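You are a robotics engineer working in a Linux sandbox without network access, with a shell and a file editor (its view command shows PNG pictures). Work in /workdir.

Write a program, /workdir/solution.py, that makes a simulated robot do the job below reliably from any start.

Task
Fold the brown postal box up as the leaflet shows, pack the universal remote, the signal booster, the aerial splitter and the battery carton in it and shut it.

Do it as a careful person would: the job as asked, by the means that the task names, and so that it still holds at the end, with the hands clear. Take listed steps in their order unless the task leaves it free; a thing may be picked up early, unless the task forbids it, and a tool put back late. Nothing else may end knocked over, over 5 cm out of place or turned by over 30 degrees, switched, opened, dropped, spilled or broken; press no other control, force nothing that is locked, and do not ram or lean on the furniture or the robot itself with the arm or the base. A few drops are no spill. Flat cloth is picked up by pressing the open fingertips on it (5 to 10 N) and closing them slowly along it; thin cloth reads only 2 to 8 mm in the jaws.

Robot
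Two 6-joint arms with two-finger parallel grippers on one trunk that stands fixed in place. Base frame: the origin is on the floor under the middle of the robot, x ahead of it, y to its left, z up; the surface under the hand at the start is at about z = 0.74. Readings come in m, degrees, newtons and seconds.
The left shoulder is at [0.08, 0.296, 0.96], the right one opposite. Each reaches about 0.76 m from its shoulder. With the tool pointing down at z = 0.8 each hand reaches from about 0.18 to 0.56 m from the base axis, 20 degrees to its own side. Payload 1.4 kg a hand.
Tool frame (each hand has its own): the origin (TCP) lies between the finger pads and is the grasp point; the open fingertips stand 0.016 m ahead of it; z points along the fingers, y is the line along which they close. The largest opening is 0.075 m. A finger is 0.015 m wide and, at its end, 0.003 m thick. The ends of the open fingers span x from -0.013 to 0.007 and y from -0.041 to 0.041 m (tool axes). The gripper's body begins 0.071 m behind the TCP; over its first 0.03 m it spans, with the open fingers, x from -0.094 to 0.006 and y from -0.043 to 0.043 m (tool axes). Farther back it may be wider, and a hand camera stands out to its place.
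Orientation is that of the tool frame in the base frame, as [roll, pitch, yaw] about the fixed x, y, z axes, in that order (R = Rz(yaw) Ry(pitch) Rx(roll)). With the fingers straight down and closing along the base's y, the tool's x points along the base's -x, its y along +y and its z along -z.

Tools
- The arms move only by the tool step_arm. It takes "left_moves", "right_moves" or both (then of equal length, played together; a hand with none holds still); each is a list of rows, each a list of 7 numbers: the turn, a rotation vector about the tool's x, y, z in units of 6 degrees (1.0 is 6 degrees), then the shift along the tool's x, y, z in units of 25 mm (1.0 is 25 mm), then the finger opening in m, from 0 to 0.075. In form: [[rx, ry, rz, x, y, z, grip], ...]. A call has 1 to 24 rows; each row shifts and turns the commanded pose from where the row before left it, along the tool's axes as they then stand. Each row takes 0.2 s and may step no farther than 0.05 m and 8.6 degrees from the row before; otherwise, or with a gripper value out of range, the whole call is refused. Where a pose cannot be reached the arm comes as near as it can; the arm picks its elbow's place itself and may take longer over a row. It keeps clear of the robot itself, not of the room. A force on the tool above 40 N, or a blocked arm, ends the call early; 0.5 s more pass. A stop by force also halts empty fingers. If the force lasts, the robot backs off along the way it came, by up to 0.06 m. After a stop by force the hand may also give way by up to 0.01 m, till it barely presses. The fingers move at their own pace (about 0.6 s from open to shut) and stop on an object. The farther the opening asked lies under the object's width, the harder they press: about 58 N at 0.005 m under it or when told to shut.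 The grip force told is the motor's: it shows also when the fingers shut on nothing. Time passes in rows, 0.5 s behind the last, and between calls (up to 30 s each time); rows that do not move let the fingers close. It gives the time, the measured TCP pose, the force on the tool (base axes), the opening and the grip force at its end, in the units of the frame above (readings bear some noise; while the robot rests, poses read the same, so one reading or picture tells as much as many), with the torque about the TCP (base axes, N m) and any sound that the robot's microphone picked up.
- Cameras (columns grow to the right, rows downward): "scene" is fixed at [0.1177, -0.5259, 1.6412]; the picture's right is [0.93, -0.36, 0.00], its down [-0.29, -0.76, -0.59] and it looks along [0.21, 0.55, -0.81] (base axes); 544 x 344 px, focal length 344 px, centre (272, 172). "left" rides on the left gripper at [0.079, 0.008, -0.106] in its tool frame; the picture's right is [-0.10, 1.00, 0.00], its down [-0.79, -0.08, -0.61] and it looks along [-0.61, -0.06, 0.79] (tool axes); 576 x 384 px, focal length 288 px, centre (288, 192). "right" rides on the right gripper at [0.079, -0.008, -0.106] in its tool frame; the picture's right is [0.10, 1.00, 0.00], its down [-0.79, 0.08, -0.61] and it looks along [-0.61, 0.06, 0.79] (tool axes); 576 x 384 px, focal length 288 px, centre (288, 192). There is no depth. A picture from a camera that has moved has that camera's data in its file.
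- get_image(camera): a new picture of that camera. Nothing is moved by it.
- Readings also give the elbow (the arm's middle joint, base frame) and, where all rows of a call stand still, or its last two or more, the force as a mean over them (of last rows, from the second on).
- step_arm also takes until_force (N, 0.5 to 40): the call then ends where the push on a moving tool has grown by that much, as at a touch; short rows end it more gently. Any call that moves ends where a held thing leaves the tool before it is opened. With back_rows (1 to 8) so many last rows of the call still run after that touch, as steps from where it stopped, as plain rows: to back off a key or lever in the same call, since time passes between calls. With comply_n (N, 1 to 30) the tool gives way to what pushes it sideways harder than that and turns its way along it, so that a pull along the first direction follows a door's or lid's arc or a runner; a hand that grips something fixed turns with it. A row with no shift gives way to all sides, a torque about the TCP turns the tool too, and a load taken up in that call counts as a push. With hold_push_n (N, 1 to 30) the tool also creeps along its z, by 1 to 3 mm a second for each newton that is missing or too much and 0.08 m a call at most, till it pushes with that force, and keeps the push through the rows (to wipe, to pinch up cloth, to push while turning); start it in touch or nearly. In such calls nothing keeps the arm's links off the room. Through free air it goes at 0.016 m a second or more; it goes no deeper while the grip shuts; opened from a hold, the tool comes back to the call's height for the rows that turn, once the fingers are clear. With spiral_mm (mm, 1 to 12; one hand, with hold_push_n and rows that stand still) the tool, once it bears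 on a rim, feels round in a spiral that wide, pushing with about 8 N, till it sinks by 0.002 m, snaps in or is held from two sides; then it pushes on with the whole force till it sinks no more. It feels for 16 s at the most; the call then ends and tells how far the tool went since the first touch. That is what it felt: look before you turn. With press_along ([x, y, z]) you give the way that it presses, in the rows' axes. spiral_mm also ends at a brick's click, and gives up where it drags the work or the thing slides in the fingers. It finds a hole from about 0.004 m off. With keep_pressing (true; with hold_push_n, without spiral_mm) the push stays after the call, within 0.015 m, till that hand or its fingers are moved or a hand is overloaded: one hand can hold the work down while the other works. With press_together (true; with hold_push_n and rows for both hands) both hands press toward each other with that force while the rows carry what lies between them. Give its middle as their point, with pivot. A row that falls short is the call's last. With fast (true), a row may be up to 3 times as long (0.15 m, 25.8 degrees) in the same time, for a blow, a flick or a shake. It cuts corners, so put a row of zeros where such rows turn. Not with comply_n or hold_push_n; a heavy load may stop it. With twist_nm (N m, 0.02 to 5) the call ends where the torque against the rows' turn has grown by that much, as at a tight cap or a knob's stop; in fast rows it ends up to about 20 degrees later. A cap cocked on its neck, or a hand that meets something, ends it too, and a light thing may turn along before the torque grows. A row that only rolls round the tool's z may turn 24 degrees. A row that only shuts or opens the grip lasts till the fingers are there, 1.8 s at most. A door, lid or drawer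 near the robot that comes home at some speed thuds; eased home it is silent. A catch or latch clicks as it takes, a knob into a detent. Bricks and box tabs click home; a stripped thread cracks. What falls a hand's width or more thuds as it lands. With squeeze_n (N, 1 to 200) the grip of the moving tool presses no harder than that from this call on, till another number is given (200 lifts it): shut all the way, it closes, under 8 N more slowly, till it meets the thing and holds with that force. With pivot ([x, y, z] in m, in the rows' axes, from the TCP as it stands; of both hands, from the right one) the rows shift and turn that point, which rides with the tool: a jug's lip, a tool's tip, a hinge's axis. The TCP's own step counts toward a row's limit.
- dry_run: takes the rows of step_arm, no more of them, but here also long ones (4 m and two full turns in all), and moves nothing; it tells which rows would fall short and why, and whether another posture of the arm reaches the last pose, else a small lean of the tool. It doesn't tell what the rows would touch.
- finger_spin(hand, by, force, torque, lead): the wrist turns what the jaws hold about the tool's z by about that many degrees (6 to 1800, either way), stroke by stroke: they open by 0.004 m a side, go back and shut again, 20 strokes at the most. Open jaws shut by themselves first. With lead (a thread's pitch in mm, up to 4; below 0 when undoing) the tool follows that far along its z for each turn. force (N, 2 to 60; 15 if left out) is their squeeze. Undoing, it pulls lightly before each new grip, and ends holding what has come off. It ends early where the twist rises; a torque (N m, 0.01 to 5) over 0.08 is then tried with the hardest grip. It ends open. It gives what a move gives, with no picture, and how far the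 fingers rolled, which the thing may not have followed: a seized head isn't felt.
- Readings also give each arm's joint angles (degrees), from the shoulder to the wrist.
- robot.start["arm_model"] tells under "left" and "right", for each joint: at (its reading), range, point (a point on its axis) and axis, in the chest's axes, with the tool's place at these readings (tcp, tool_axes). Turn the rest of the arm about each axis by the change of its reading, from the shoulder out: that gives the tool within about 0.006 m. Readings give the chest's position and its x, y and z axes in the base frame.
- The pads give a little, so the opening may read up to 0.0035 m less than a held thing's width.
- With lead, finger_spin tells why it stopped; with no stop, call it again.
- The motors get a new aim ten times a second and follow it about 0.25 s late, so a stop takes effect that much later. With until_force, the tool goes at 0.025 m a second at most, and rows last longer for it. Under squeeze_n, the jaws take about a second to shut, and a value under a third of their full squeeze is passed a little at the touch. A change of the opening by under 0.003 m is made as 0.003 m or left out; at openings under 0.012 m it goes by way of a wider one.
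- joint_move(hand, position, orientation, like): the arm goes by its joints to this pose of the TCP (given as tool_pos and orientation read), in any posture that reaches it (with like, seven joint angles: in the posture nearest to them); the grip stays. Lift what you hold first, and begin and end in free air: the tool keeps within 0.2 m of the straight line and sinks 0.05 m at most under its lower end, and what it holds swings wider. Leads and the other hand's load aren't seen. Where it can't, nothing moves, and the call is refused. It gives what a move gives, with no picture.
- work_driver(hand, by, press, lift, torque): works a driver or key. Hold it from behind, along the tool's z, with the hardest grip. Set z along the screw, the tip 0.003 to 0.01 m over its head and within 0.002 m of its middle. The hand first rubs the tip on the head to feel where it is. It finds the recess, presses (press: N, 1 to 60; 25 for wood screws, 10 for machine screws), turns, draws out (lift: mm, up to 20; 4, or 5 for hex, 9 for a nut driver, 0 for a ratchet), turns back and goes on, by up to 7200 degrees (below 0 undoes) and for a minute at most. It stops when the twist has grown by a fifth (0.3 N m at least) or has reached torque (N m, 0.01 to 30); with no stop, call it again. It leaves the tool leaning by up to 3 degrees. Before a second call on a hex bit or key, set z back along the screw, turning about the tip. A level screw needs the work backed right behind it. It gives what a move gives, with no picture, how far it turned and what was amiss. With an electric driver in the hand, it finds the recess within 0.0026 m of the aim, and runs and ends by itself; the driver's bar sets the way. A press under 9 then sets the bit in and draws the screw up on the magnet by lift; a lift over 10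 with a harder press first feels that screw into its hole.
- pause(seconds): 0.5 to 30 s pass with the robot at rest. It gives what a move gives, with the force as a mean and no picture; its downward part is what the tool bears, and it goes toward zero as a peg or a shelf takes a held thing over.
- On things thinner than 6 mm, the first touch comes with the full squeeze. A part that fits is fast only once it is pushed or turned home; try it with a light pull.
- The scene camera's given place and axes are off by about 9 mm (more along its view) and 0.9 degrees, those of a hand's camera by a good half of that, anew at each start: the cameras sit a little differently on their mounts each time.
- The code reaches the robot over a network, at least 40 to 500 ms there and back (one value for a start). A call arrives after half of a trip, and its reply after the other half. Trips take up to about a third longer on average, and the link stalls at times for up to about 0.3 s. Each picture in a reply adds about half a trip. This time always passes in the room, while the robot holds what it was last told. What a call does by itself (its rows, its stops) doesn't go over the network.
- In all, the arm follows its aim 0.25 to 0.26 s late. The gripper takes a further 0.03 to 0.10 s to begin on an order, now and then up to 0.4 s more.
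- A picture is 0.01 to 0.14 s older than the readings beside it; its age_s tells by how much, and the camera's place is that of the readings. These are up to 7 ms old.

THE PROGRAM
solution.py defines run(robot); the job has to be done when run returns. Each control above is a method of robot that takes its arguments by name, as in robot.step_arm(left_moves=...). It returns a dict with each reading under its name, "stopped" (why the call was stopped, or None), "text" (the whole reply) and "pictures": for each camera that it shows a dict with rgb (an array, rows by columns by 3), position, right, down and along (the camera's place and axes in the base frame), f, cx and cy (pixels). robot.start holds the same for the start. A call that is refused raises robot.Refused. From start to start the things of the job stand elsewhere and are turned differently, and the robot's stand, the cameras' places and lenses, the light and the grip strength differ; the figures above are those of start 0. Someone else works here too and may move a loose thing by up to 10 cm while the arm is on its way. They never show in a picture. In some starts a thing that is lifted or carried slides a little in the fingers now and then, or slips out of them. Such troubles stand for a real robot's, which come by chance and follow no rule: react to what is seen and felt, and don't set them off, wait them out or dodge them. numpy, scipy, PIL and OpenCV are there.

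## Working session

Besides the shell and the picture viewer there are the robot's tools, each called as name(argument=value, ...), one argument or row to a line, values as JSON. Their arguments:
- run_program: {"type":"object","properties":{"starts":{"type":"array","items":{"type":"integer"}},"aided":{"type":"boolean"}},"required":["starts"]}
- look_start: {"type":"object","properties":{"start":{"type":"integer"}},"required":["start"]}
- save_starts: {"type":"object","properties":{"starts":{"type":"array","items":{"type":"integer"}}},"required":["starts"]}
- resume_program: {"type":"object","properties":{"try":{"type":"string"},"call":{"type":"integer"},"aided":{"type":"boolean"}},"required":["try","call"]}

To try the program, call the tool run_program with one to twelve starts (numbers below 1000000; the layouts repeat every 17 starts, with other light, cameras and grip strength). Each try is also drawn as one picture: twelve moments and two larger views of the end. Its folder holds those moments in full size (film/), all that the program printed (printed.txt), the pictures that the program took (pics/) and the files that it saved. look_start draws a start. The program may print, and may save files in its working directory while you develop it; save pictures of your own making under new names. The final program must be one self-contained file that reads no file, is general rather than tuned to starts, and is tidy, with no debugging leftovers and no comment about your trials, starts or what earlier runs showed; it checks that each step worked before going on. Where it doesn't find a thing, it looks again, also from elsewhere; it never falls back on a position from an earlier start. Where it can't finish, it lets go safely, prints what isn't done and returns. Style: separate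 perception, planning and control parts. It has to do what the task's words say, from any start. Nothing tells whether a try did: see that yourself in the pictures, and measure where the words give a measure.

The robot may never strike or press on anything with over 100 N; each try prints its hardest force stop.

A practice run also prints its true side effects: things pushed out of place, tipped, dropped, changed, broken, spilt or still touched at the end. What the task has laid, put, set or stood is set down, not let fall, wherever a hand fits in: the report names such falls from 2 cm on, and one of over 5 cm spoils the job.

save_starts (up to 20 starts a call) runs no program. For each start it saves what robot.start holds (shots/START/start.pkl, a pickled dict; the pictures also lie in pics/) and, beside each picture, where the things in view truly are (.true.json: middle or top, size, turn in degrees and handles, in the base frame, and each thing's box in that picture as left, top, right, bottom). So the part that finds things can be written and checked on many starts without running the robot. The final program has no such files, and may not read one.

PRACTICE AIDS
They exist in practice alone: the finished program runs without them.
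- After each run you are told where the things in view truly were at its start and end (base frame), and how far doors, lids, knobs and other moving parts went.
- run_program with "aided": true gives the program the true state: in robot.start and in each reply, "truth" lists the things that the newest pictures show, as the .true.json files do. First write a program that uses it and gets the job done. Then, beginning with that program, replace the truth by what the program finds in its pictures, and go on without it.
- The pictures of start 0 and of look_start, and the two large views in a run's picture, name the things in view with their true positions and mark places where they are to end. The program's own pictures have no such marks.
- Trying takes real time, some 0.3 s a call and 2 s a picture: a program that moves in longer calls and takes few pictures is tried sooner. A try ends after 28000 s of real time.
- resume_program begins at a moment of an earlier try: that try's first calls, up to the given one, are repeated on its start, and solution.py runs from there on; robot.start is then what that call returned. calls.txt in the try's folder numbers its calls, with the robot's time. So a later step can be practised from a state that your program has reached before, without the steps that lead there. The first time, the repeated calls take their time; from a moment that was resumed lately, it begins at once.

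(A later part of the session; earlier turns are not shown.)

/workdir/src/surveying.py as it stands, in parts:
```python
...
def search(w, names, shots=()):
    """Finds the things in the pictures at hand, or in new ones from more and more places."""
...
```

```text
truly, parts that move: brown postal box right lid wing turns from 90 (shut) to 0 (open) degrees: 0 at the start, 0 to 170.1 on the way, 94.9 at the end; brown postal box right back ear turns from 90 (shut) to 0 (open) degrees: 0 at the start, -70.6 to 162.4 on the way, 89.4 at the end; brown postal box right side turns from 90 (shut) to 0 (open) degrees: 0 at the start, 0 to 158.5 on the way, 90.1 at the end; brown postal box lid turns from 90 (shut) to 0 (open) degrees: 0 at the start, 0 to 91.7 on the way, 91.7 at the end; brown postal box back wall turns from 90 (shut) to 0 (open) degrees: -0 at the start, -0 to 90.5 on the way, 87.4 at the end; brown postal box lid flap turns from 90 (shut) to 0 (open) degrees: 0 at the start, 0 to 127.3 on the way, 87.8 at the end; brown postal box right front ear turns from 90 (shut) to 0 (open) degrees: -0 at the start, -70.6 to 152.3 on the way, 89.6 at the end; brown postal box left lid wing turns from 90 (shut) to 0 (open) degrees: 0 at the start, 0 to 172 on the way, 96.5 at the end
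OK 18 ['[305] laying the lid down: the left arm cannot reach [ 0.4 -0.1  0.8]'] wing+=95 bear+=89 inner=87 fear+=90 flap=88 rim=92 lid=92 front=89 back=87 side+=90 side-=89 fear-=90 bear-=89 wing-=96

start 235: the program ran to its end; ended at 1125 s after 646 calls; force stops 0; side effects: none; picture: runs/127_start235/film.png
truly, at the start (base frame, m): brown postal box middle [0.422, -0.027, 0.741], turned 158.0 degrees; universal remote middle [0.444, 0.287, 0.749], turned -119.0 degrees; brown postal box inside top [0.421, -0.028, 0.743], turned 158.0 degrees; signal booster middle [0.436, -0.39, 0.751], turned 3.0 degrees; aerial splitter middle [0.388, -0.526, 0.748], turned 155.0 degrees; battery carton middle [0.574, 0.4, 0.748], turned -130.0 degrees; brown postal box lid middle [0.343, -0.219, 0.741], turned to -0.0 degrees (shut 90.0, open 0.0); brown postal box back wall middle [0.382, -0.125, 0.741], turned to -0.0 degrees (shut 90.0, open 0.0); brown postal box right lid wing middle [0.235, -0.178, 0.741], turned to 0.0 degrees (shut 90.0, open 0.0); brown postal box lid flap middle [0.307, -0.308, 0.741], turned to 0.0 degrees (shut 90.0, open 0.0); brown postal box left lid wing middle [0.45, -0.265, 0.741], turned to 0.0 degrees (shut 90.0, open 0.0); brown postal box right back ear middle [0.265, -0.077, 0.741], turned to 0.0 degrees (shut 90.0, open 0.0); brown postal box right side middle [0.305, 0.021, 0.741], turned to 0.0 degrees (shut 90.0, open 0.0); brown postal box left back ear middle [0.498, -0.172, 0.741], turned to 0.0 degrees (shut 90.0, open 0.0); brown postal box right front ear middle [0.346, 0.12, 0.741], turned to -0.0 degrees (shut 90.0, open 0.0); brown postal box left side middle [0.539, -0.074, 0.741], turned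 to 0.0 degrees (shut 90.0, open 0.0)
truly, at the end (base frame, m): brown postal box middle [0.396, 0.057, 0.741], turned -178.0 degrees; universal remote middle [0.4, 0.096, 0.752], turned -89.0 degrees; brown postal box inside top [0.396, 0.055, 0.743], turned -178.0 degrees; signal booster middle [0.44, 0.044, 0.754], turned 109.0 degrees; aerial splitter middle [0.331, 0.049, 0.751], turned -102.0 degrees; battery carton middle [0.376, 0.026, 0.751], turned -179.0 degrees; brown postal box lid flap middle [0.4, -0.091, 0.917], turned to 64.4 degrees (shut 90.0, open 0.0); brown postal box wall top middle [0.393, 0.135, 0.791], turned to 88.6 degrees (shut 90.0, open 0.0); brown postal box front wall middle [0.393, 0.139, 0.766], turned to 89.4 degrees (shut 90.0, open 0.0); brown postal box right lid wing middle [0.306, -0.075, 0.837], turned to 100.7 degrees (shut 90.0, open 0.0); brown postal box inner wall middle [0.393, 0.132, 0.767], turned to 90.5 degrees (shut 90.0, open 0.0); brown postal box lid middle [0.4, -0.089, 0.83], turned to 60.2 degrees (shut 90.0, open 0.0); brown postal box right side middle [0.294, 0.054, 0.766], turned to 89.2 degrees (shut 90.0, open 0.0); brown postal box back wall middle [0.399, -0.048, 0.748], turned to 16.4 degrees (shut 90.0, open 0.0); brown postal box right back ear middle [0.324, -0.022, 0.766], turned to 93.6 degrees (shut 90.0, open 0.0); brown postal box left side middle [0.498, 0.06, 0.766], turned to 89.2 degrees (shut 90.0, open 0.0)
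truly, parts that move: brown postal box lid turns from 90 (shut) to 0 (open) degrees: -0 at the start, -0 to 105.6 on the way, 60.2 at the end; brown postal box back wall turns from 90 (shut) to 0 (open) degrees: -0 at the start, -0.2 to 70.9 on the way, 16.4 at the end; brown postal box right lid wing turns from 90 (shut) to 0 (open) degrees: 0 at the start, 0 to 172 on the way, 100.7 at the end; brown postal box lid flap turns from 90 (shut) to 0 (open) degrees: 0 at the start, 0 to 121.1 on the way, 64.4 at the end; brown postal box left lid wing turns from 90 (shut) to 0 (open) degrees: 0 at the start, 0 to 172 on the way, 97.8 at the end; brown postal box right back ear turns from 90 (shut) to 0 (open) degrees: 0 at the start, -69 to 164.2 on the way, 93.6 at the end; brown postal box right side turns from 90 (shut) to 0 (open) degrees: 0 at the start, 0 to 158.1 on the way, 89.2 at the end; brown postal box left back ear turns from 90 (shut) to 0 (open) degrees: 0 at the start, -44.6 to 163 on the way, 93.6 at the end
FAILED 18 ['[532] shutting the lid: the lid does not stay shut', '[545] shutting the lid: the box is not where, or not as, it was last seen', '[573] shutting the lid: the box is not where, or not as, it was last seen', '[611] shutting the lid: the box is not where, or not as, it was last seen', '[638] shutting the lid: the box is not where, or not as, it was last seen']

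start 236: the program ran to its end; ended at 930 s after 522 calls; force stops 0; side effects: none; picture: runs/127_start236/film.png
truly, at the start (base frame, m): brown postal box middle [0.413, 0.112, 0.741], turned 155.0 degrees; universal remote middle [0.285, 0.492, 0.749], turned -180.0 degrees; brown postal box inside top [0.412, 0.111, 0.743], turned 155.0 degrees; signal booster middle [0.303, -0.401, 0.751], turned 35.0 degrees; aerial splitter middle [0.413, -0.323, 0.748], turned -12.0 degrees; battery carton middle [0.234, 0.237, 0.748], turned 162.0 degrees; brown postal box right front ear middle [0.344, 0.263, 0.741], turned to -0.0 degrees (shut 90.0, open 0.0); brown postal box right side middle [0.299, 0.165, 0.741], turned to 0.0 degrees (shut 90.0, open 0.0); brown postal box front wall middle [0.458, 0.209, 0.741], turned to -0.0 degrees (shut 90.0, open 0.0); brown postal box wall top middle [0.469, 0.234, 0.741], turned to -0.0 degrees (shut 90.0, open 0.0); brown postal box inner wall middle [0.481, 0.259, 0.741], turned to -0.0 degrees (shut 90.0, open 0.0); brown postal box right back ear middle [0.255, 0.069, 0.741], turned to 0.0 degrees (shut 90.0, open 0.0); brown postal box back wall middle [0.369, 0.016, 0.741], turned to -0.0 degrees (shut 90.0, open 0.0); brown postal box left front ear middle [0.573, 0.157, 0.741], turned to -0.0 degrees (shut 90.0, open 0.0); brown postal box left side middle [0.528, 0.06, 0.741], turned to 0.0 degrees (shut 90.0, open 0.0); brown postal box right lid wing middle [0.22, -0.03, 0.741], turned to 0.0 degrees (shut 90.0, open 0.0)
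truly, at the end (base frame, m): brown postal box middle [0.412, 0.031, 0.741], turned -180.0 degrees; universal remote middle [0.412, 0.063, 0.752], turned 90.0 degrees; brown postal box wall top middle [0.412, 0.11, 0.79], turned to 91.7 degrees (shut 90.0, open 0.0); brown postal box front wall middle [0.412, 0.113, 0.766], turned to 89.4 degrees (shut 90.0, open 0.0); brown postal box lid flap middle [0.412, 0.101, 0.776], turned to 88.6 degrees (shut 90.0, open 0.0); brown postal box inner wall middle [0.412, 0.106, 0.766], turned to 87.4 degrees (shut 90.0, open 0.0); brown postal box right side middle [0.31, 0.031, 0.766], turned to 89.5 degrees (shut 90.0, open 0.0); brown postal box lid middle [0.412, 0.024, 0.793], turned to 90.7 degrees (shut 90.0, open 0.0); brown postal box back wall middle [0.413, -0.052, 0.766], turned to 87.3 degrees (shut 90.0, open 0.0); brown postal box left side middle [0.514, 0.032, 0.766], turned to 89.6 degrees (shut 90.0, open 0.0)
truly, parts that move: brown postal box right front ear turns from 90 (shut) to 0 (open) degrees: -0 at the start, -66.8 to 166.7 on the way, 89.6 at the end; brown postal box right side turns from 90 (shut) to 0 (open) degrees: 0 at the start, 0 to 157.4 on the way, 89.5 at the end; brown postal box front wall turns from 90 (shut) to 0 (open) degrees: -0 at the start, -0.1 to 90.5 on the way, 89.4 at the end; brown postal box wall top turns from 90 (shut) to 0 (open) degrees: -0 at the start, -0 to 97.5 on the way, 91.7 at the end; brown postal box inner wall turns from 90 (shut) to 0 (open) degrees: -0 at the start, -0 to 109.8 on the way, 87.4 at the end; brown postal box right back ear turns from 90 (shut) to 0 (open) degrees: 0 at the start, -66.8 to 159.7 on the way, 89.4 at the end; brown postal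 box back wall turns from 90 (shut) to 0 (open) degrees: -0 at the start, -0 to 90.5 on the way, 87.3 at the end; brown postal box left front ear turns from 90 (shut) to 0 (open) degrees: -0 at the start, -47.6 to 163.8 on the way, 89.6 at the end
OK 18 [] fear+=90 side+=90 flap=89 rim=92 front=89 inner=87 wing-=95 lid=91 bear+=89 wing+=92 back=87 side-=90 bear-=89 fear-=90

start 76: the program ran to its end; ended at 1110 s after 644 calls; force stops 3, the hardest at 50 N; side effects: none; picture: runs/127_start76/film.png
truly, at the start (base frame, m): brown postal box middle [0.484, -0.038, 0.741], turned 166.0 degrees; universal remote middle [0.585, 0.243, 0.749], turned -122.0 degrees; brown postal box inside top [0.484, -0.04, 0.743], turned 166.0 degrees; signal booster middle [0.361, -0.453, 0.751], turned -3.0 degrees; aerial splitter middle [0.636, -0.262, 0.748], turned -102.0 degrees; battery carton middle [0.351, 0.227, 0.748], turned 82.0 degrees; brown postal box right side middle [0.362, -0.007, 0.741], turned to 0.0 degrees (shut 90.0, open 0.0); brown postal box right front ear middle [0.389, 0.097, 0.741], turned to -0.0 degrees (shut 90.0, open 0.0); brown postal box right back ear middle [0.336, -0.109, 0.741], turned to 0.0 degrees (shut 90.0, open 0.0); brown postal box right lid wing middle [0.32, -0.213, 0.741], turned to 0.0 degrees (shut 90.0, open 0.0); brown postal box front wall middle [0.511, 0.065, 0.741], turned to -0.0 degrees (shut 90.0, open 0.0); brown postal box back wall middle [0.458, -0.141, 0.741], turned to -0.0 degrees (shut 90.0, open 0.0); brown postal box lid middle [0.433, -0.239, 0.741], turned to 0.0 degrees (shut 90.0, open 0.0); brown postal box wall top middle [0.518, 0.092, 0.741], turned to -0.0 degrees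 (shut 90.0, open 0.0); brown postal box inner wall middle [0.524, 0.119, 0.741], turned to -0.0 degrees (shut 90.0, open 0.0); brown postal box lid flap middle [0.409, -0.332, 0.741], turned to 0.0 degrees (shut 90.0, open 0.0)
truly, at the end (base frame, m): brown postal box middle [0.383, 0.059, 0.741], turned -179.0 degrees; universal remote middle [0.389, 0.091, 0.752], turned -86.0 degrees; brown postal box inside top [0.383, 0.057, 0.743], turned -179.0 degrees; signal booster middle [0.423, 0.044, 0.754], turned 104.0 degrees; aerial splitter middle [0.321, 0.042, 0.751], turned -90.0 degrees; battery carton middle [0.362, 0.027, 0.751], turned -179.0 degrees; brown postal box lid flap middle [0.385, -0.194, 0.859], turned to 64.9 degrees (shut 90.0, open 0.0); brown postal box right lid wing middle [0.291, -0.127, 0.814], turned to 99.9 degrees (shut 90.0, open 0.0); brown postal box lid middle [0.385, -0.134, 0.797], turned to 17.6 degrees (shut 90.0, open 0.0); brown postal box wall top middle [0.382, 0.138, 0.79], turned to 93.1 degrees (shut 90.0, open 0.0); brown postal box front wall middle [0.382, 0.141, 0.766], turned to 89.4 degrees (shut 90.0, open 0.0); brown postal box inner wall middle [0.382, 0.134, 0.766], turned to 86.1 degrees (shut 90.0, open 0.0); brown postal box left lid wing middle [0.479, -0.125, 0.815], turned to 96.7 degrees (shut 90.0, open 0.0); brown postal box right side middle [0.282, 0.058, 0.766], turned to 91.6 degrees (shut 90.0, open 0.0); brown postal box back wall middle [0.384, -0.046, 0.748], turned to 15.9 degrees (shut 90.0, open 0.0); brown postal box right back ear middle [0.31, -0.021, 0.765], turned to 87.9 degrees (shut 90.0, open 0.0)
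truly, parts that move: brown postal box right side turns from 90 (shut) to 0 (open) degrees: 0 at the start, 0 to 157.7 on the way, 91.6 at the end; brown postal box right front ear turns from 90 (shut) to 0 (open) degrees: -0 at the start, -68.2 to 154.5 on the way, 89.6 at the end; brown postal box right back ear turns from 90 (shut) to 0 (open) degrees: 0 at the start, -68.1 to 162.5 on the way, 87.9 at the end; brown postal box right lid wing turns from 90 (shut) to 0 (open) degrees: 0 at the start, 0 to 170.3 on the way, 99.9 at the end; brown postal box front wall turns from 90 (shut) to 0 (open) degrees: -0 at the start, -0.1 to 90.5 on the way, 89.4 at the end; brown postal box back wall turns from 90 (shut) to 0 (open) degrees: -0 at the start, -0.1 to 83.6 on the way, 15.9 at the end; brown postal box lid turns from 90 (shut) to 0 (open) degrees: 0 at the start, 0 to 73.6 on the way, 17.6 at the end; brown postal box wall top turns from 90 (shut) to 0 (open) degrees: -0 at the start, -0 to 98 on the way, 93.1 at the end
FAILED 18 ['[505] shutting the lid: the box is not where, or not as, it was last seen', '[530] shutting the lid: the box is not where, or not as, it was last seen', '[564] shutting the lid: stopped in row 5 (right hand): the force on the tool passed its limit at', '[609] shutting the lid: stopped in row 4 (right hand): the force on the tool passed its limit at', '[634] shutting the lid: stopped in row 5 (right hand): the force on the tool passed its limit at']

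start 210: the program ran to its end; ended at 1214 s after 632 calls; force stops 0; side effects: none; picture: runs/127_start210/film.png
truly, at the start (base frame, m): brown postal box middle [0.461, 0.094, 0.741], turned 163.0 degrees; brown postal box inside top [0.46, 0.092, 0.743], turned 163.0 degrees; signal booster middle [0.4, -0.317, 0.751], turned -91.0 degrees; aerial splitter middle [0.292, -0.272, 0.748], turned -33.0 degrees; battery carton middle [0.551, 0.384, 0.748], turned 138.0 degrees; brown postal box right lid wing middle [0.289, -0.074, 0.741], turned to 0.0 degrees (shut 90.0, open 0.0); brown postal box right back ear middle [0.309, 0.029, 0.741], turned to 0.0 degrees (shut 90.0, open 0.0); brown postal box lid middle [0.401, -0.105, 0.741], turned to 0.0 degrees (shut 90.0, open 0.0); brown postal box right front ear middle [0.371, 0.233, 0.741], turned to -0.0 degrees (shut 90.0, open 0.0); brown postal box back wall middle [0.43, -0.008, 0.741], turned to -0.0 degrees (shut 90.0, open 0.0); brown postal box lid flap middle [0.373, -0.197, 0.741], turned to 0.0 degrees (shut 90.0, open 0.0); brown postal box right side middle [0.34, 0.13, 0.741], turned to 0.0 degrees (shut 90.0, open 0.0); brown postal box wall top middle [0.499, 0.222, 0.741], turned to -0.0 degrees (shut 90.0, open 0.0); brown postal box front wall middle [0.491, 0.196, 0.741], turned to -0.0 degrees (shut 90.0, open 0.0); brown postal box inner wall middle [0.507, 0.249, 0.741], turned to -0.0 degrees (shut 90.0, open 0.0); brown postal box left lid wing middle [0.511, -0.141, 0.741], turned to 0.0 degrees (shut 90.0, open 0.0)
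truly, at the end (base frame, m): brown postal box middle [0.391, 0.081, 0.741], turned -177.0 degrees; universal remote middle [0.389, 0.125, 0.752], turned 92.0 degrees; brown postal box inside top [0.391, 0.08, 0.743], turned -177.0 degrees; signal booster middle [0.417, 0.074, 0.754], turned -81.0 degrees; aerial splitter middle [0.319, 0.076, 0.751], turned -79.0 degrees; battery carton middle [0.362, 0.053, 0.751], turned -172.0 degrees; brown postal box wall top middle [0.387, 0.16, 0.79], turned to 93.2 degrees (shut 90.0, open 0.0); brown postal box front wall middle [0.387, 0.163, 0.766], turned to 89.4 degrees (shut 90.0, open 0.0); brown postal box inner wall middle [0.388, 0.156, 0.766], turned to 86.0 degrees (shut 90.0, open 0.0); brown postal box right lid wing middle [0.304, -0.031, 0.854], turned to 103.3 degrees (shut 90.0, open 0.0); brown postal box right side middle [0.29, 0.076, 0.766], turned to 89.7 degrees (shut 90.0, open 0.0); brown postal box lid flap middle [0.397, -0.035, 0.938], turned to 54.6 degrees (shut 90.0, open 0.0); brown postal box lid middle [0.397, -0.044, 0.849], turned to 45.5 degrees (shut 90.0, open 0.0); brown postal box right back ear middle [0.301, 0.025, 0.766], turned to 161.2 degrees (shut 90.0, open 0.0); brown postal box left side middle [0.493, 0.086, 0.766], turned to 89.7 degrees (shut 90.0, open 0.0); brown postal box back wall middle [0.396, -0.019, 0.757], turned to 39.6 degrees (shut 90.0, open 0.0)
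truly, parts that move: brown postal box right lid wing turns from 90 (shut) to 0 (open) degrees: 0 at the start, 0 to 172 on the way, 103.3 at the end; brown postal box right back ear turns from 90 (shut) to 0 (open) degrees: 0 at the start, -67.7 to 172 on the way, 161.2 at the end; brown postal box lid turns from 90 (shut) to 0 (open) degrees: 0 at the start, 0 to 100.5 on the way, 45.5 at the end; brown postal box right front ear turns from 90 (shut) to 0 (open) degrees: -0 at the start, -67.7 to 152.3 on the way, 89.6 at the end; brown postal box back wall turns from 90 (shut) to 0 (open) degrees: -0 at the start, -0 to 87.2 on the way, 39.6 at the end; brown postal box lid flap turns from 90 (shut) to 0 (open) degrees: 0 at the start, 0 to 125.7 on the way, 54.6 at the end; brown postal box right side turns from 90 (shut) to 0 (open) degrees: 0 at the start, 0 to 157.6 on the way, 89.7 at the end; brown postal box wall top turns from 90 (shut) to 0 (open) degrees: -0 at the start, -0 to 97.7 on the way, 93.2 at the end
FAILED 18 ['[518] shutting the lid: the lid does not stay shut', '[556] shutting the lid: the lid does not stay shut', '[592] shutting the lid: the lid does not stay shut', '[605] shutting the lid: the box is not where, or not as, it was last seen', '[624] shutting the lid: the box is not where, or not as, it was last seen']

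start 223: the program ran to its end; ended at 1137 s after 766 calls; force stops 0; side effects: none; picture: runs/127_start223/film.png
truly, at the start (base frame, m): brown postal box middle [0.494, -0.02, 0.741], turned 163.0 degrees; universal remote middle [0.619, 0.35, 0.749], turned 53.0 degrees; brown postal box inside top [0.493, -0.021, 0.743], turned 163.0 degrees; signal booster middle [0.547, -0.428, 0.751], turned -12.0 degrees; aerial splitter middle [0.775, -0.311, 0.748], turned -102.0 degrees; battery carton middle [0.389, 0.297, 0.748], turned 36.0 degrees; brown postal box right front ear middle [0.403, 0.119, 0.741], turned to -0.0 degrees (shut 90.0, open 0.0); brown postal box right side middle [0.373, 0.016, 0.741], turned to 0.0 degrees (shut 90.0, open 0.0); brown postal box right back ear middle [0.343, -0.085, 0.741], turned to 0.0 degrees (shut 90.0, open 0.0); brown postal box front wall middle [0.524, 0.082, 0.741], turned to -0.0 degrees (shut 90.0, open 0.0); brown postal box wall top middle [0.532, 0.109, 0.741], turned to -0.0 degrees (shut 90.0, open 0.0); brown postal box inner wall middle [0.54, 0.135, 0.741], turned to -0.0 degrees (shut 90.0, open 0.0); brown postal box lid flap middle [0.407, -0.311, 0.741], turned to 0.0 degrees (shut 90.0, open 0.0); brown postal box back wall middle [0.463, -0.122, 0.741], turned to -0.0 degrees (shut 90.0, open 0.0); brown postal box right lid wing middle [0.323, -0.188, 0.741], turned to 0.0 degrees (shut 90.0, open 0.0); brown postal box lid middle [0.435, -0.218, 0.741], turned to 0.0 degrees (shut 90.0, open 0.0)
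truly, at the end (base frame, m): brown postal box middle [0.407, 0.014, 0.741], turned -177.0 degrees; universal remote middle [0.563, 0.324, 0.749], turned 90.0 degrees; brown postal box inside top [0.407, 0.012, 0.743], turned -177.0 degrees; signal booster middle [0.547, -0.428, 0.751], turned -12.0 degrees; aerial splitter middle [0.775, -0.311, 0.748], turned -102.0 degrees; battery carton middle [0.389, 0.297, 0.748], turned 36.0 degrees; brown postal box lid flap middle [0.42, -0.274, 0.782], turned to 64.6 degrees (shut 90.0, open 0.0); brown postal box right lid wing middle [0.323, -0.198, 0.772], turned to 100.5 degrees (shut 90.0, open 0.0); brown postal box lid middle [0.416, -0.193, 0.753], turned to 5.5 degrees (shut 90.0, open 0.0); brown postal box left lid wing middle [0.511, -0.189, 0.772], turned to 97.7 degrees (shut 90.0, open 0.0); brown postal box wall top middle [0.403, 0.092, 0.79], turned to 93.3 degrees (shut 90.0, open 0.0); brown postal box right back ear middle [0.337, -0.069, 0.766], turned to 87.8 degrees (shut 90.0, open 0.0); brown postal box back wall middle [0.412, -0.092, 0.742], turned to 1.9 degrees (shut 90.0, open 0.0); brown postal box inner wall middle [0.403, 0.088, 0.766], turned to 85.9 degrees (shut 90.0, open 0.0); brown postal box left back ear middle [0.484, -0.061, 0.766], turned to 90.1 degrees (shut 90.0, open 0.0); brown postal box right side middle [0.305, 0.009, 0.766], turned to 90.3 degrees (shut 90.0, open 0.0)
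truly, parts that move: brown postal box right front ear turns from 90 (shut) to 0 (open) degrees: -0 at the start, -68.1 to 150.4 on the way, 89.6 at the end; brown postal box right side turns from 90 (shut) to 0 (open) degrees: 0 at the start, 0 to 157.8 on the way, 90.3 at the end; brown postal box right back ear turns from 90 (shut) to 0 (open) degrees: 0 at the start, -68.1 to 162.8 on the way, 87.8 at the end; brown postal box front wall turns from 90 (shut) to 0 (open) degrees: -0 at the start, -0.1 to 90.8 on the way, 89.4 at the end; brown postal box wall top turns from 90 (shut) to 0 (open) degrees: -0 at the start, -0 to 98.1 on the way, 93.3 at the end; brown postal box inner wall turns from 90 (shut) to 0 (open) degrees: -0 at the start, -0.1 to 109.9 on the way, 85.9 at the end; brown postal box lid flap turns from 90 (shut) to 0 (open) degrees: 0 at the start, 0 to 120.9 on the way, 64.6 at the end; brown postal box back wall turns from 90 (shut) to 0 (open) degrees: -0 at the start, -0 to 90.6 on the way, 1.9 at the end
FAILED 14 ['[298] laying the lid down: the left arm cannot reach [ 0.4 -0.1  0.8]', '[491] packing the universal remote: cannot take hold of the universal remote', '[578] packing the universal remote: cannot take hold of the universal remote', '[639] packing the universal remote: cannot take hold of the universal remote', '[700] packing the universal remote: cannot take hold of the universal remote', '[761] packing the universal remote: cannot take hold of the universal remote']

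start 224: the program ran to its end; ended at 1097 s after 600 calls; force stops 0; side effects: none; picture: runs/127_start224/film.png
truly, at the start (base frame, m): brown postal box middle [0.416, -0.015, 0.741], turned 144.0 degrees; universal remote middle [0.456, 0.324, 0.749], turned 77.0 degrees; brown postal box inside top [0.415, -0.016, 0.743], turned 144.0 degrees; signal booster middle [0.535, -0.367, 0.751], turned -104.0 degrees; aerial splitter middle [0.405, -0.43, 0.748], turned 140.0 degrees; battery carton middle [0.327, 0.412, 0.748], turned -145.0 degrees; brown postal box lid middle [0.294, -0.182, 0.741], turned to -0.0 degrees (shut 90.0, open 0.0); brown postal box back wall middle [0.353, -0.101, 0.741], turned to -0.0 degrees (shut 90.0, open 0.0); brown postal box lid flap middle [0.237, -0.26, 0.741], turned to 0.0 degrees (shut 90.0, open 0.0); brown postal box right lid wing middle [0.198, -0.117, 0.741], turned to 0.0 degrees (shut 90.0, open 0.0); brown postal box left lid wing middle [0.385, -0.253, 0.741], turned to 0.0 degrees (shut 90.0, open 0.0); brown postal box right front ear middle [0.377, 0.146, 0.741], turned to -0.0 degrees (shut 90.0, open 0.0); brown postal box right side middle [0.313, 0.059, 0.741], turned to 0.0 degrees (shut 90.0, open 0.0); brown postal box right back ear middle [0.251, -0.026, 0.741], turned to 0.0 degrees (shut 90.0, open 0.0); brown postal box left back ear middle [0.455, -0.174, 0.741], turned to 0.0 degrees (shut 90.0, open 0.0); brown postal box front wall middle [0.478, 0.071, 0.741], turned to -0.0 degrees (shut 90.0, open 0.0)
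truly, at the end (base frame, m): brown postal box middle [0.404, 0.048, 0.741], turned -180.0 degrees; universal remote middle [0.409, 0.088, 0.752], turned 90.0 degrees; brown postal box inside top [0.404, 0.047, 0.743], turned -180.0 degrees; signal booster middle [0.443, 0.033, 0.754], turned -74.0 degrees; aerial splitter middle [0.335, 0.043, 0.751], turned 78.0 degrees; battery carton middle [0.382, 0.017, 0.751], turned 179.0 degrees; brown postal box lid flap middle [0.404, -0.096, 0.92], turned to 61.7 degrees (shut 90.0, open 0.0); brown postal box wall top middle [0.404, 0.127, 0.79], turned to 91.7 degrees (shut 90.0, open 0.0); brown postal box right lid wing middle [0.311, -0.079, 0.839], turned to 100.7 degrees (shut 90.0, open 0.0); brown postal box lid middle [0.404, -0.096, 0.832], turned to 59.7 degrees (shut 90.0, open 0.0); brown postal box front wall middle [0.404, 0.13, 0.766], turned to 89.4 degrees (shut 90.0, open 0.0); brown postal box inner wall middle [0.404, 0.123, 0.766], turned to 87.5 degrees (shut 90.0, open 0.0); brown postal box right side middle [0.302, 0.048, 0.766], turned to 89.4 degrees (shut 90.0, open 0.0); brown postal box back wall middle [0.404, -0.057, 0.749], turned to 18.3 degrees (shut 90.0, open 0.0); brown postal box right back ear middle [0.329, -0.024, 0.766], turned to 102.7 degrees (shut 90.0, open 0.0); brown postal box left side middle [0.506, 0.048, 0.766], turned to 89.4 degrees (shut 90.0, open 0.0)
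truly, parts that move: brown postal box lid turns from 90 (shut) to 0 (open) degrees: -0 at the start, -0 to 108.8 on the way, 59.7 at the end; brown postal box back wall turns from 90 (shut) to 0 (open) degrees: -0 at the start, -0 to 80.9 on the way, 18.3 at the end; brown postal box lid flap turns from 90 (shut) to 0 (open) degrees: 0 at the start, 0 to 122.2 on the way, 61.7 at the end; brown postal box right lid wing turns from 90 (shut) to 0 (open) degrees: 0 at the start, 0 to 172 on the way, 100.7 at the end; brown postal box left lid wing turns from 90 (shut) to 0 (open) degrees: 0 at the start, 0 to 172 on the way, 97.9 at the end; brown postal box right front ear turns from 90 (shut) to 0 (open) degrees: -0 at the start, -70.6 to 149.9 on the way, 89.6 at the end; brown postal box right side turns from 90 (shut) to 0 (open) degrees: 0 at the start, 0 to 158.5 on the way, 89.4 at the end; brown postal box right back ear turns from 90 (shut) to 0 (open) degrees: 0 at the start, -70.6 to 172 on the way, 102.7 at the end
FAILED 18 ['[486] shutting the lid: the lid does not stay shut', '[507] shutting the lid: the box is not where, or not as, it was last seen', '[526] shutting the lid: the box is not where, or not as, it was last seen', '[567] shutting the lid: the box is not where, or not as, it was last seen', '[592] shutting the lid: the box is not where, or not as, it was last seen']
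```

```bash
cd /workdir; for s in 230 231 211 204 233 234 235 236 76 210 223 224; do echo "--- $s"; grep -E "^== " runs/127_start$s/log.txt | grep -E " (8|9|10|13|17) " | python -c "
import sys,re
for l in sys.stdin:
    d=dict(re.findall(r'(\S+)=(-?\d+)',l)); print(l.split(':')[0][3:48].ljust(46),re.search(r'box\(.*?\)',l).group(0),' '.join(k+'='+d.get(k,'0') for k in('back','lid','flap','wing+','wing-','bear+','bear-','side+','side-')))
"; done
```

```text
--- 230
[256] t438 8 folding and locking the front wa  box(397,39,-92) back=0 lid=0 flap=0 wing+=0 wing-=0 bear+=89 bear-=86 side+=90 side-=89
[285] t490 9 raising the back wall             box(397,37,-91) back=39 lid=29 flap=22 wing+=0 wing-=0 bear+=89 bear-=86 side+=90 side-=89
[303] t523 10 laying the lid down              box(397,32,-91) back=5 lid=6 flap=22 wing+=0 wing-=0 bear+=89 bear-=86 side+=90 side-=89
[382] t657 13 folding the lid's flap           box(397,33,-91) back=6 lid=7 flap=67 wing+=99 wing-=98 bear+=89 bear-=86 side+=90 side-=89
[461] t798 17 packing the aerial splitter      box(397,37,-91) back=6 lid=7 flap=67 wing+=99 wing-=98 bear+=89 bear-=86 side+=90 side-=89
--- 231
[316] t518 8 folding and locking the front wa  box(398,-30,89) back=0 lid=0 flap=0 wing+=0 wing-=0 bear+=87 bear-=90 side+=90 side-=90
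[345] t568 9 raising the back wall             box(400,-31,89) back=40 lid=25 flap=22 wing+=0 wing-=0 bear+=88 bear-=90 side+=90 side-=90
[363] t602 10 laying the lid down              box(401,-28,89) back=4 lid=6 flap=22 wing+=0 wing-=0 bear+=87 bear-=90 side+=90 side-=90
[442] t734 13 folding the lid's flap           box(402,-22,92) back=6 lid=6 flap=67 wing+=101 wing-=98 bear+=87 bear-=90 side+=90 side-=90
--- 211
[277] t459 8 folding and locking the front wa  box(402,2,-90) back=0 lid=0 flap=0 wing+=0 wing-=0 bear+=88 bear-=87 side+=90 side-=90
[306] t508 9 raising the back wall             box(402,1,-90) back=39 lid=26 flap=22 wing+=0 wing-=0 bear+=88 bear-=87 side+=90 side-=90
[340] t570 10 laying the lid down              box(396,17,-99) back=5 lid=6 flap=22 wing+=0 wing-=0 bear+=88 bear-=87 side+=90 side-=90
[421] t698 13 folding the lid's flap           box(397,8,-91) back=3 lid=6 flap=68 wing+=93 wing-=98 bear+=88 bear-=87 side+=90 side-=90
[536] t879 17 packing the aerial splitter      box(398,11,-91) back=3 lid=6 flap=68 wing+=93 wing-=98 bear+=88 bear-=87 side+=90 side-=90
--- 204
[266] t470 8 folding and locking the front wa  box(395,38,-90) back=0 lid=0 flap=0 wing+=0 wing-=0 bear+=88 bear-=86 side+=90 side-=90
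[295] t525 9 raising the back wall             box(394,36,-89) back=39 lid=27 flap=22 wing+=0 wing-=0 bear+=88 bear-=86 side+=90 side-=90
[313] t560 10 laying the lid down              box(395,31,-89) back=4 lid=6 flap=22 wing+=0 wing-=0 bear+=88 bear-=86 side+=90 side-=90
[403] t718 13 folding the lid's flap           box(397,33,-88) back=6 lid=6 flap=66 wing+=100 wing-=98 bear+=88 bear-=86 side+=90 side-=90
[530] t934 17 packing the aerial splitter      box(397,32,-88) back=6 lid=6 flap=66 wing+=100 wing-=98 bear+=88 bear-=86 side+=90 side-=90
--- 233
[275] t444 8 folding and locking the front wa  box(420,16,-90) back=0 lid=0 flap=0 wing+=0 wing-=0 bear+=87 bear-=86 side+=90 side-=90
[304] t494 9 raising the back wall             box(422,13,-90) back=39 lid=29 flap=22 wing+=0 wing-=0 bear+=87 bear-=87 side+=90 side-=90
[354] t580 10 laying the lid down              box(411,27,-103) back=5 lid=6 flap=22 wing+=0 wing-=0 bear+=87 bear-=87 side+=90 side-=90
[451] t732 13 folding the lid's flap           box(413,14,-92) back=2 lid=6 flap=67 wing+=101 wing-=97 bear+=87 bear-=86 side+=90 side-=90
[523] t846 17 packing the aerial splitter      box(415,16,-93) back=2 lid=6 flap=67 wing+=101 wing-=97 bear+=87 bear-=86 side+=90 side-=90
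--- 234
[273] t483 8 folding and locking the front wa  box(418,39,-90) back=0 lid=0 flap=0 wing+=0 wing-=0 bear+=88 bear-=87 side+=90 side-=90
[302] t538 9 raising the back wall             box(418,34,-89) back=40 lid=31 flap=23 wing+=0 wing-=0 bear+=88 bear-=87 side+=90 side-=90
[336] t602 10 laying the lid down              box(412,35,-95) back=4 lid=6 flap=23 wing+=0 wing-=0 bear+=88 bear-=87 side+=90 side-=90
[417] t742 13 folding the lid's flap           box(413,43,-93) back=3 lid=6 flap=68 wing+=96 wing-=98 bear+=88 bear-=87 side+=90 side-=89
[489] t866 17 packing the aerial splitter      box(414,45,-93) back=3 lid=6 flap=68 wing+=96 wing-=98 bear+=88 bear-=87 side+=90 side-=89
--- 235
[287] t493 8 folding and locking the front wa  box(411,18,-92) back=0 lid=0 flap=0 wing+=0 wing-=0 bear+=88 bear-=85 side+=89 side-=89
[325] t556 9 raising the back wall             box(398,19,-90) back=30 lid=51 flap=23 wing+=0 wing-=0 bear+=88 bear-=85 side+=89 side-=89
[343] t591 10 laying the lid down              box(399,18,-90) back=6 lid=7 flap=22 wing+=0 wing-=0 bear+=88 bear-=85 side+=89 side-=89
[422] t726 13 folding the lid's flap           box(397,18,-91) back=7 lid=7 flap=64 wing+=101 wing-=98 bear+=88 bear-=85 side+=89 side-=89
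[503] t861 17 packing the aerial splitter      box(398,21,-91) back=7 lid=7 flap=64 wing+=101 wing-=98 bear+=88 bear-=85 side+=89 side-=89
--- 236
[290] t510 8 folding and locking the front wa  box(403,38,-92) back=0 lid=0 flap=0 wing+=0 wing-=0 bear+=86 bear-=88 side+=90 side-=89
[319] t562 9 raising the back wall             box(405,35,-90) back=39 lid=34 flap=16 wing+=0 wing-=0 bear+=87 bear-=88 side+=90 side-=90
[337] t597 10 laying the lid down              box(405,33,-90) back=4 lid=6 flap=16 wing+=0 wing-=0 bear+=87 bear-=88 side+=90 side-=90
[421] t740 13 folding the lid's flap           box(408,37,-89) back=6 lid=6 flap=67 wing+=94 wing-=98 bear+=86 bear-=88 side+=90 side-=90
[493] t866 17 packing the aerial splitter      box(408,37,-89) back=6 lid=6 flap=67 wing+=94 wing-=98 bear+=86 bear-=88 side+=90 side-=90
--- 76
[271] t467 8 folding and locking the front wa  box(397,35,-90) back=0 lid=0 flap=0 wing+=0 wing-=0 bear+=88 bear-=87 side+=90 side-=90
[300] t520 9 raising the back wall             box(397,32,-89) back=36 lid=41 flap=22 wing+=0 wing-=0 bear+=88 bear-=88 side+=90 side-=90
[318] t554 10 laying the lid down              box(398,26,-89) back=5 lid=7 flap=22 wing+=0 wing-=0 bear+=88 bear-=87 side+=90 side-=90
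[397] t691 13 folding the lid's flap           box(393,27,-90) back=6 lid=6 flap=66 wing+=100 wing-=97 bear+=88 bear-=87 side+=90 side-=90
[494] t846 17 packing the aerial splitter      box(395,29,-91) back=6 lid=6 flap=66 wing+=100 wing-=97 bear+=88 bear-=87 side+=90 side-=90
--- 210
[282] t521 8 folding and locking the front wa  box(402,37,-91) back=0 lid=0 flap=0 wing+=0 wing-=0 bear+=87 bear-=88 side+=90 side-=90
[311] t577 9 raising the back wall             box(402,37,-90) back=39 lid=42 flap=22 wing+=0 wing-=0 bear+=87 bear-=88 side+=90 side-=90
[329] t613 10 laying the lid down              box(404,31,-91) back=4 lid=6 flap=22 wing+=0 wing-=0 bear+=87 bear-=88 side+=90 side-=90
[408] t758 13 folding the lid's flap           box(405,31,-91) back=5 lid=6 flap=67 wing+=102 wing-=98 bear+=87 bear-=88 side+=90 side-=90
[480] t891 17 packing the aerial splitter      box(404,32,-91) back=5 lid=6 flap=67 wing+=102 wing-=98 bear+=87 bear-=88 side+=90 side-=90
--- 223
[255] t445 8 folding and locking the front wa  box(401,9,-90) back=0 lid=0 flap=0 wing+=0 wing-=0 bear+=88 bear-=90 side+=90 side-=90
[295] t514 9 raising the back wall             box(401,10,-89) back=40 lid=34 flap=26 wing+=0 wing-=0 bear+=88 bear-=90 side+=90 side-=90
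[329] t577 10 laying the lid down              box(391,13,-96) back=5 lid=6 flap=26 wing+=0 wing-=0 bear+=88 bear-=90 side+=90 side-=90
[417] t724 13 folding the lid's flap           box(398,8,-89) back=2 lid=6 flap=65 wing+=100 wing-=98 bear+=88 bear-=90 side+=90 side-=90
--- 224
[250] t454 8 folding and locking the front wa  box(412,34,-93) back=0 lid=0 flap=0 wing+=0 wing-=0 bear+=88 bear-=87 side+=90 side-=90
[288] t520 9 raising the back wall             box(403,30,-91) back=36 lid=43 flap=22 wing+=0 wing-=0 bear+=88 bear-=87 side+=90 side-=90
[306] t556 10 laying the lid down              box(403,30,-91) back=6 lid=7 flap=22 wing+=0 wing-=0 bear+=88 bear-=87 side+=90 side-=90
[385] t695 13 folding the lid's flap           box(401,29,-90) back=7 lid=7 flap=66 wing+=101 wing-=98 bear+=88 bear-=87 side+=90 side-=90
[457] t821 17 packing the aerial splitter      box(404,31,-90) back=7 lid=7 flap=66 wing+=101 wing-=98 bear+=88 bear-=87 side+=90 side-=90
```

```bash
cd /workdir && for s in 235 210 230; do echo "--- $s"; tmp/lg 127_start$s "lift_edge|slide_box" | awk '/== .* 8 folding/,/== .* 10 laying/' | cut -c1-150; done
```

```text
--- 235
== [287] t493 8 folding and locking the front wall: box(411,18,-92)
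 [290] LOOK r sup 198 ag 0 shift [0.1 0.3 0.6] dbox [-0.1 0.5] boxerr [-1. -1.] 0.1 | true 
 [296] LOOK r sup 228 ag 0 shift [-0. 0.1 0. ] dbox [-1.4 -4. ] boxerr [ 0.6 -0.9] -0.1 | true 
 [299] LOOK r sup 98 ag 1 shift [0.1 0.8 0.9] dbox [ 0.1 -0.1] boxerr [ 0.6 -1. ] -0.2 | true 
 [301] LOOK r sup 92 ag 3 shift [0.2 0.8 1. ] dbox [-0.2 0.2] boxerr [ 0.5 -0.8] -0.1 | true 
 [307] LOOK r sup 81 ag 4 shift [0.2 0.4 0.6] dbox [0.4 0.1] boxerr [0.8 0.3] -0.2 | true flap=22 
 [308] t524 back_wall/raise_back 11 r p[ 391.9 -349. 56.4] F[-4. 1. 1.] o0.0 
 [309] t526 raise_back/hold_front_wall 5 l p[400.5 109.7 115.5] F[1. 0. 2.] o0.0 
 [310] LOOK l sup 166 ag 0 shift [-0. -0.1 1.2] dbox [-0. 0.7] boxerr [0.8 1. ] -0.2 | true flap=22 
 [311] t527 hold_front_wall/press 2 l p[398.6 110. 76.2] F[-1. 0. 0.] o0.0 
 [312] t530 hold_front_wall/press 9 l p[398.8 111.1 61.5] F[-1. 2. 18.] o0.0 
 [313] t531 back_wall/raise_back 4 r p[ 391.1 -343. 20.9] F[-1. 0. 2.] o0.0 
 [314] LOOK r sup 160 ag 0 shift [1.1 0.1 1.8] dbox [1.2 0.2] boxerr [2. 1.1] 0.1 | true flap=22 
 [315] t537 back_wall/raise_back 24 r p[ 392.6 -113.7 108.1] F[ 0. -2. 1.] o0.0 
 [316] t541 back_wall/raise_back 15 r p[392.9 -59.6 64.3] F[-4. -3. 4.] o0.0 
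 [317] t544 back_wall/raise_back 12 r p[ 397.3 -269. 154.9] F[-2. 1. -2.] o0.0 
 [318] t546 raise_back/ease 6 l p[400. 107.6 73.1] F[ 4. 0. -2.] o0.0 
 [319] t546 back_wall/raise_back 2 l p[401.8 107.3 130.4] F[ 0. -0. -3.] o0.0 
 [322] t552 raise_back/look_over 9 l p[294.8 -3.7 222.6] F[-4. 4. -2.] o75.0 
 [323] LOOK l sup 282 ag 0 shift [-0.3 0.1 0.3] dbox [-4.3 -1.1] boxerr [-2.3 -1. ] 0.3 | true flap=23 lid=51 back=30 
== [325] t556 9 raising the back wall: box(398,19,-90) flap=23 lid=51 back=30
 [326] t560 lay_lid 13 l p[385.4 -51.6 112.4] F[-3. 1. 2.] o75.0 
 [327] LOOK l sup 68 ag 0 shift [0.7 0.3 0.3] dbox [1.9 0.4] boxerr [-0.4 -0.5] 0.3 | true lid=51 back=30 flap=23 
 [328] t562 lay_lid 9 l p[383.2 -52.6 41.4] F[ 0. 0. 10.] o74.4 
 [329] t565 lay_lid 9 l p[378.4 -71.3 17.1] F[ 5. 4. 28.] o74.4 
 [330] t566 lay_lid 4 r p[ 383.7 -230.3 182.8] F[-3. 0. -0.] o0.0 
 [331] t568 lay_lid/__enter__ 3 r p[ 379.8 -229.1 91.1] F[-1. 0. 1.] o0.0 
 [332] t569 __enter__/press 3 r p[ 380.4 -229.9 27.6] F[-1. 1. 2.] o0.0 
 [333] t570 __enter__/press 4 r p[ 383. -230.3 15. ] F[ 2. -1. 8.] o0.0 
 [334] t576 lay_lid 24 l p[378. -71.5 17.2] F[ 4. 5. 28.] o74.4 
 [335] t577 __exit__/ease 2 r p[ 385.3 -228.9 22.9] F[ 1. 0. -2.] o0.0 
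 [336] t578 lay_lid/__exit__ 4 r p[ 388.9 -242.3 110.7] F[ 1. 0. -2.] o0.0 
 [337] t581 lay_lid 8 l p[384.4 -68.2 124.5] F[ 0. -0. -1.] o75.0 
 [340] t587 lay_lid/look_over 8 r p[ 301.4 -124.8 216.8] F[ 0. 1. -2.] o74.7 
 [341] LOOK r sup 285 ag 0 shift [ 0. 0.1 -0.8] dbox [-2.4 1.4] boxerr [-2.8 -0.2] 0.1 | true lid=7 back=6 flap=22 
== [343] t591 10 laying the lid down: box(399,18,-90) flap=22 lid=7 back=6
--- 210
== [282] t521 8 folding and locking the front wall: box(402,37,-91)
 [285] LOOK r sup 96 ag 0 shift [-0.2 1.2 0.5] dbox [-0.8 2.2] boxerr [-2.9 -1. ] -0.8 | true 
 [287] LOOK r sup 97 ag 0 shift [-0.1 0.8 0.5] dbox [-0.5 0.6] boxerr [-3.3 -0.3] -0.8 | true 
 [293] LOOK r sup 83 ag 0 shift [-0.1 -0.4 0.4] dbox [ 0.7 -1.1] boxerr [-2.6 0.5] 0.1 | true flap=21 
 [294] t541 back_wall/raise_back 11 r p[ 395.3 -323. 65.5] F[-2. 2. 2.] o0.0 
 [295] t543 raise_back/hold_front_wall 9 l p[392. 134.3 109.1] F[-4. -0. 0.] o0.0 
 [296] LOOK l sup 153 ag 0 shift [ 0.3 -0.2 1. ] dbox [ 0.9 -0.5] boxerr [-1.7 0. ] 0.2 | true flap=21 
 [297] t545 hold_front_wall/press 2 l p[388.4 134.9 73. ] F[-0. -1. 1.] o0.0 
 [298] t548 hold_front_wall/press 9 l p[389.4 133.7 61.9] F[ 2. 1. 20.] o0.0 
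 [299] t549 back_wall/raise_back 4 r p[ 393.6 -316.9 29.4] F[-1. 0. 2.] o0.0 
 [300] LOOK r sup 141 ag 0 shift [0.5 0.5 1.7] dbox [0.4 1.4] boxerr [-1.3 1.4] 0.6 | true flap=21 
 [301] t556 back_wall/raise_back 24 r p[392.1 -95.1 111.8] F[ 0. -2. 1.] o0.0 
 [302] t560 back_wall/raise_back 15 r p[390.1 -41.7 70.1] F[-2. -3. 4.] o0.0 
 [303] t562 back_wall/raise_back 11 r p[ 400.7 -246. 160.6] F[-0. 0. -2.] o0.0 
 [304] t564 raise_back/ease 6 l p[389.9 131.4 71. ] F[-0. -0. -3.] o0.0 
 [305] t566 back_wall/raise_back 2 l p[393.8 131.5 128.8] F[-0. -1. -1.] o0.0 
 [308] t572 raise_back/look_over 10 l p[294.5 12.9 222.2] F[-1. 0. -0.] o74.7 
 [309] LOOK l sup 275 ag 0 shift [ 0. -0.1 0.4] dbox [-0.9 -2.5] boxerr [-1.2 -1.1] -0.5 | true flap=22 lid=42 back=39 
== [311] t577 9 raising the back wall: box(402,37,-90) flap=22 lid=42 back=39
 [312] t580 lay_lid 12 l p[381.2 -17.1 104.2] F[-4. 1. 1.] o74.7 
 [313] LOOK l sup 46 ag 0 shift [0.7 0.1 0.3] dbox [ 1.8 -0. ] boxerr [ 0.6 -1.2] -0.5 | true lid=42 back=39 flap=22 
 [314] t583 lay_lid 9 l p[377.5 -18.1 34.9] F[ 0. 2. 12.] o74.4 
 [315] t586 lay_lid 9 l p[380.2 -41.4 20. ] F[ 4. 1. 18.] o74.7 
 [316] t587 lay_lid 4 r p[ 377. -208.1 182.9] F[-3. 0. -1.] o0.0 
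 [317] t589 lay_lid/__enter__ 3 r p[ 374.2 -206. 93.9] F[ 0. -1. 1.] o0.0 
 [318] t590 __enter__/press 3 r p[ 372.9 -205.5 29.8] F[-1. -0. 2.] o0.0 
 [319] t592 __enter__/press 4 r p[ 375.5 -205.5 18.3] F[ 3. -2. 11.] o0.0 
 [320] t597 lay_lid 24 l p[379.9 -41.5 20. ] F[ 2. 2. 17.] o74.7 
 [321] t598 __exit__/ease 2 r p[ 377.2 -204.4 25.3] F[-0. -0. -2.] o0.0 
 [322] t600 lay_lid/__exit__ 4 r p[ 380.8 -217.9 113. ] F[ 0. 0. -2.] o0.0 
 [323] t602 lay_lid 7 l p[381.1 -32.5 120.4] F[ 0. 0. -3.] o74.7 
 [326] t609 lay_lid/look_over 7 r p[ 291.6 -105.5 217.1] F[ 1. 1. -2.] o75.1 
 [327] LOOK r sup 277 ag 0 shift [-0.1 0.9 -0.1] dbox [-4.1 6.5] boxerr [-2.6 -0.7] -0.7 | true lid=6 back=4 flap=22 
== [329] t613 10 laying the lid down: box(404,31,-91) flap=22 lid=6 back=4
--- 230
== [256] t438 8 folding and locking the front wall: box(397,39,-92)
 [259] LOOK r sup 109 ag 0 shift [0.3 1.1 0.9] dbox [0.4 1.8] boxerr [-1.2 -0.1] 0.3 | true 
 [261] LOOK r sup 112 ag 0 shift [0. 0.9 1.2] dbox [-0.1 0.5] boxerr [-1.4 0.4] 0.3 | true 
 [267] LOOK r sup 88 ag 0 shift [ 0.2 -0.8 0.9] dbox [ 1.1 -1.7] boxerr [-0.3 1.7] 0.4 | true flap=22 
 [268] t457 back_wall/raise_back 12 r p[ 373.1 -323. 61.4] F[1. 1. 0.] o0.0 
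 [269] t459 raise_back/hold_front_wall 9 l p[386.9 133.9 112.7] F[-3. -0. 0.] o0.0 
 [270] LOOK l sup 175 ag 0 shift [0.1 0.2 1.1] dbox [0.6 0.7] boxerr [0.3 2.5] 0.5 | true flap=22 
 [271] t461 hold_front_wall/press 2 l p[385.4 132.5 75.8] F[0. 1. 2.] o0.0 
 [272] t463 hold_front_wall/press 9 l p[385.8 132.3 63.7] F[ 1. 2. 22.] o0.0 
 [273] t464 back_wall/raise_back 4 r p[ 372.2 -317.6 26.6] F[-0. -0. 1.] o0.0 
 [274] LOOK r sup 166 ag 1 shift [0.9 0.5 2.1] dbox [0.9 1. ] boxerr [1.2 2.5] 0.8 | true flap=22 
 [275] t470 back_wall/raise_back 24 r p[377. -97.9 106.4] F[-0. -2. 2.] o0.0 
 [276] t474 back_wall/raise_back 15 r p[378. -50.4 55.1] F[-5. -7. 2.] o0.0 
 [277] t477 back_wall/raise_back 12 r p[ 378.8 -249.2 157.3] F[-0. -0. -2.] o0.0 
 [278] t479 raise_back/ease 6 l p[386.7 128.6 73. ] F[ 4. 0. -2.] o0.0 
 [279] t480 back_wall/raise_back 2 l p[390.4 128. 130.1] F[ 0. 0. -2.] o0.0 
 [282] t485 raise_back/look_over 10 l p[285.3 9.6 221.2] F[-4. 3. -2.] o74.7 
 [283] LOOK l sup 285 ag 0 shift [0. 0.1 0.1] dbox [-2.4 -0.7] boxerr [-1.2 -1.2] 0.9 | true flap=22 lid=29 back=39 
== [285] t490 9 raising the back wall: box(397,37,-91) flap=22 lid=29 back=39
 [286] t493 lay_lid 12 l p[372.9 -23.4 107.8] F[-4. 2. 2.] o74.7 
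 [287] LOOK l sup 59 ag 0 shift [0.8 0.6 0.6] dbox [1.8 1.3] boxerr [0.6 0.1] 0.6 | true lid=29 back=39 flap=22 
 [288] t496 lay_lid 9 l p[370.2 -24.3 36.7] F[-2. 4. 14.] o74.4 
 [289] t498 lay_lid 9 l p[369.2 -43.4 20.4] F[ 4. 1. 18.] o74.2 
 [290] t500 lay_lid 4 r p[ 361.4 -217.5 184.8] F[-2. -1. -1.] o0.0 
 [291] t501 lay_lid/__enter__ 3 r p[ 357.1 -214.7 93.4] F[ 0. -0. 1.] o0.0 
 [292] t502 __enter__/press 3 r p[ 357.6 -214.4 29.5] F[-1. 1. 2.] o0.0 
 [293] t504 __enter__/press 4 r p[ 360.9 -215.3 15.3] F[ 4. -0. 6.] o0.0 
 [294] t509 lay_lid 24 l p[368.9 -43.5 20.4] F[ 3. 3. 18.] o74.2 
 [295] t510 __exit__/ease 2 r p[ 362.8 -213.9 24.3] F[-0. 0. -1.] o0.0 
 [296] t512 lay_lid/__exit__ 4 r p[ 364.9 -226.4 112.5] F[ 0. 0. -2.] o0.0 
 [297] t514 lay_lid 7 l p[373. -39.4 120.8] F[ 3. -3. -1.] o74.7 
 [300] t520 lay_lid/look_over 7 r p[ 282.2 -117.6 221.4] F[-0. -0. -1.] o74.9 
 [301] LOOK r sup 293 ag 0 shift [-0.3 0.3 -0.7] dbox [-2.5 3.4] boxerr [-0.9 1.5] 0.6 | true lid=6 back=5 flap=22 
== [303] t523 10 laying the lid down: box(397,32,-91) flap=22 lid=6 back=5
```

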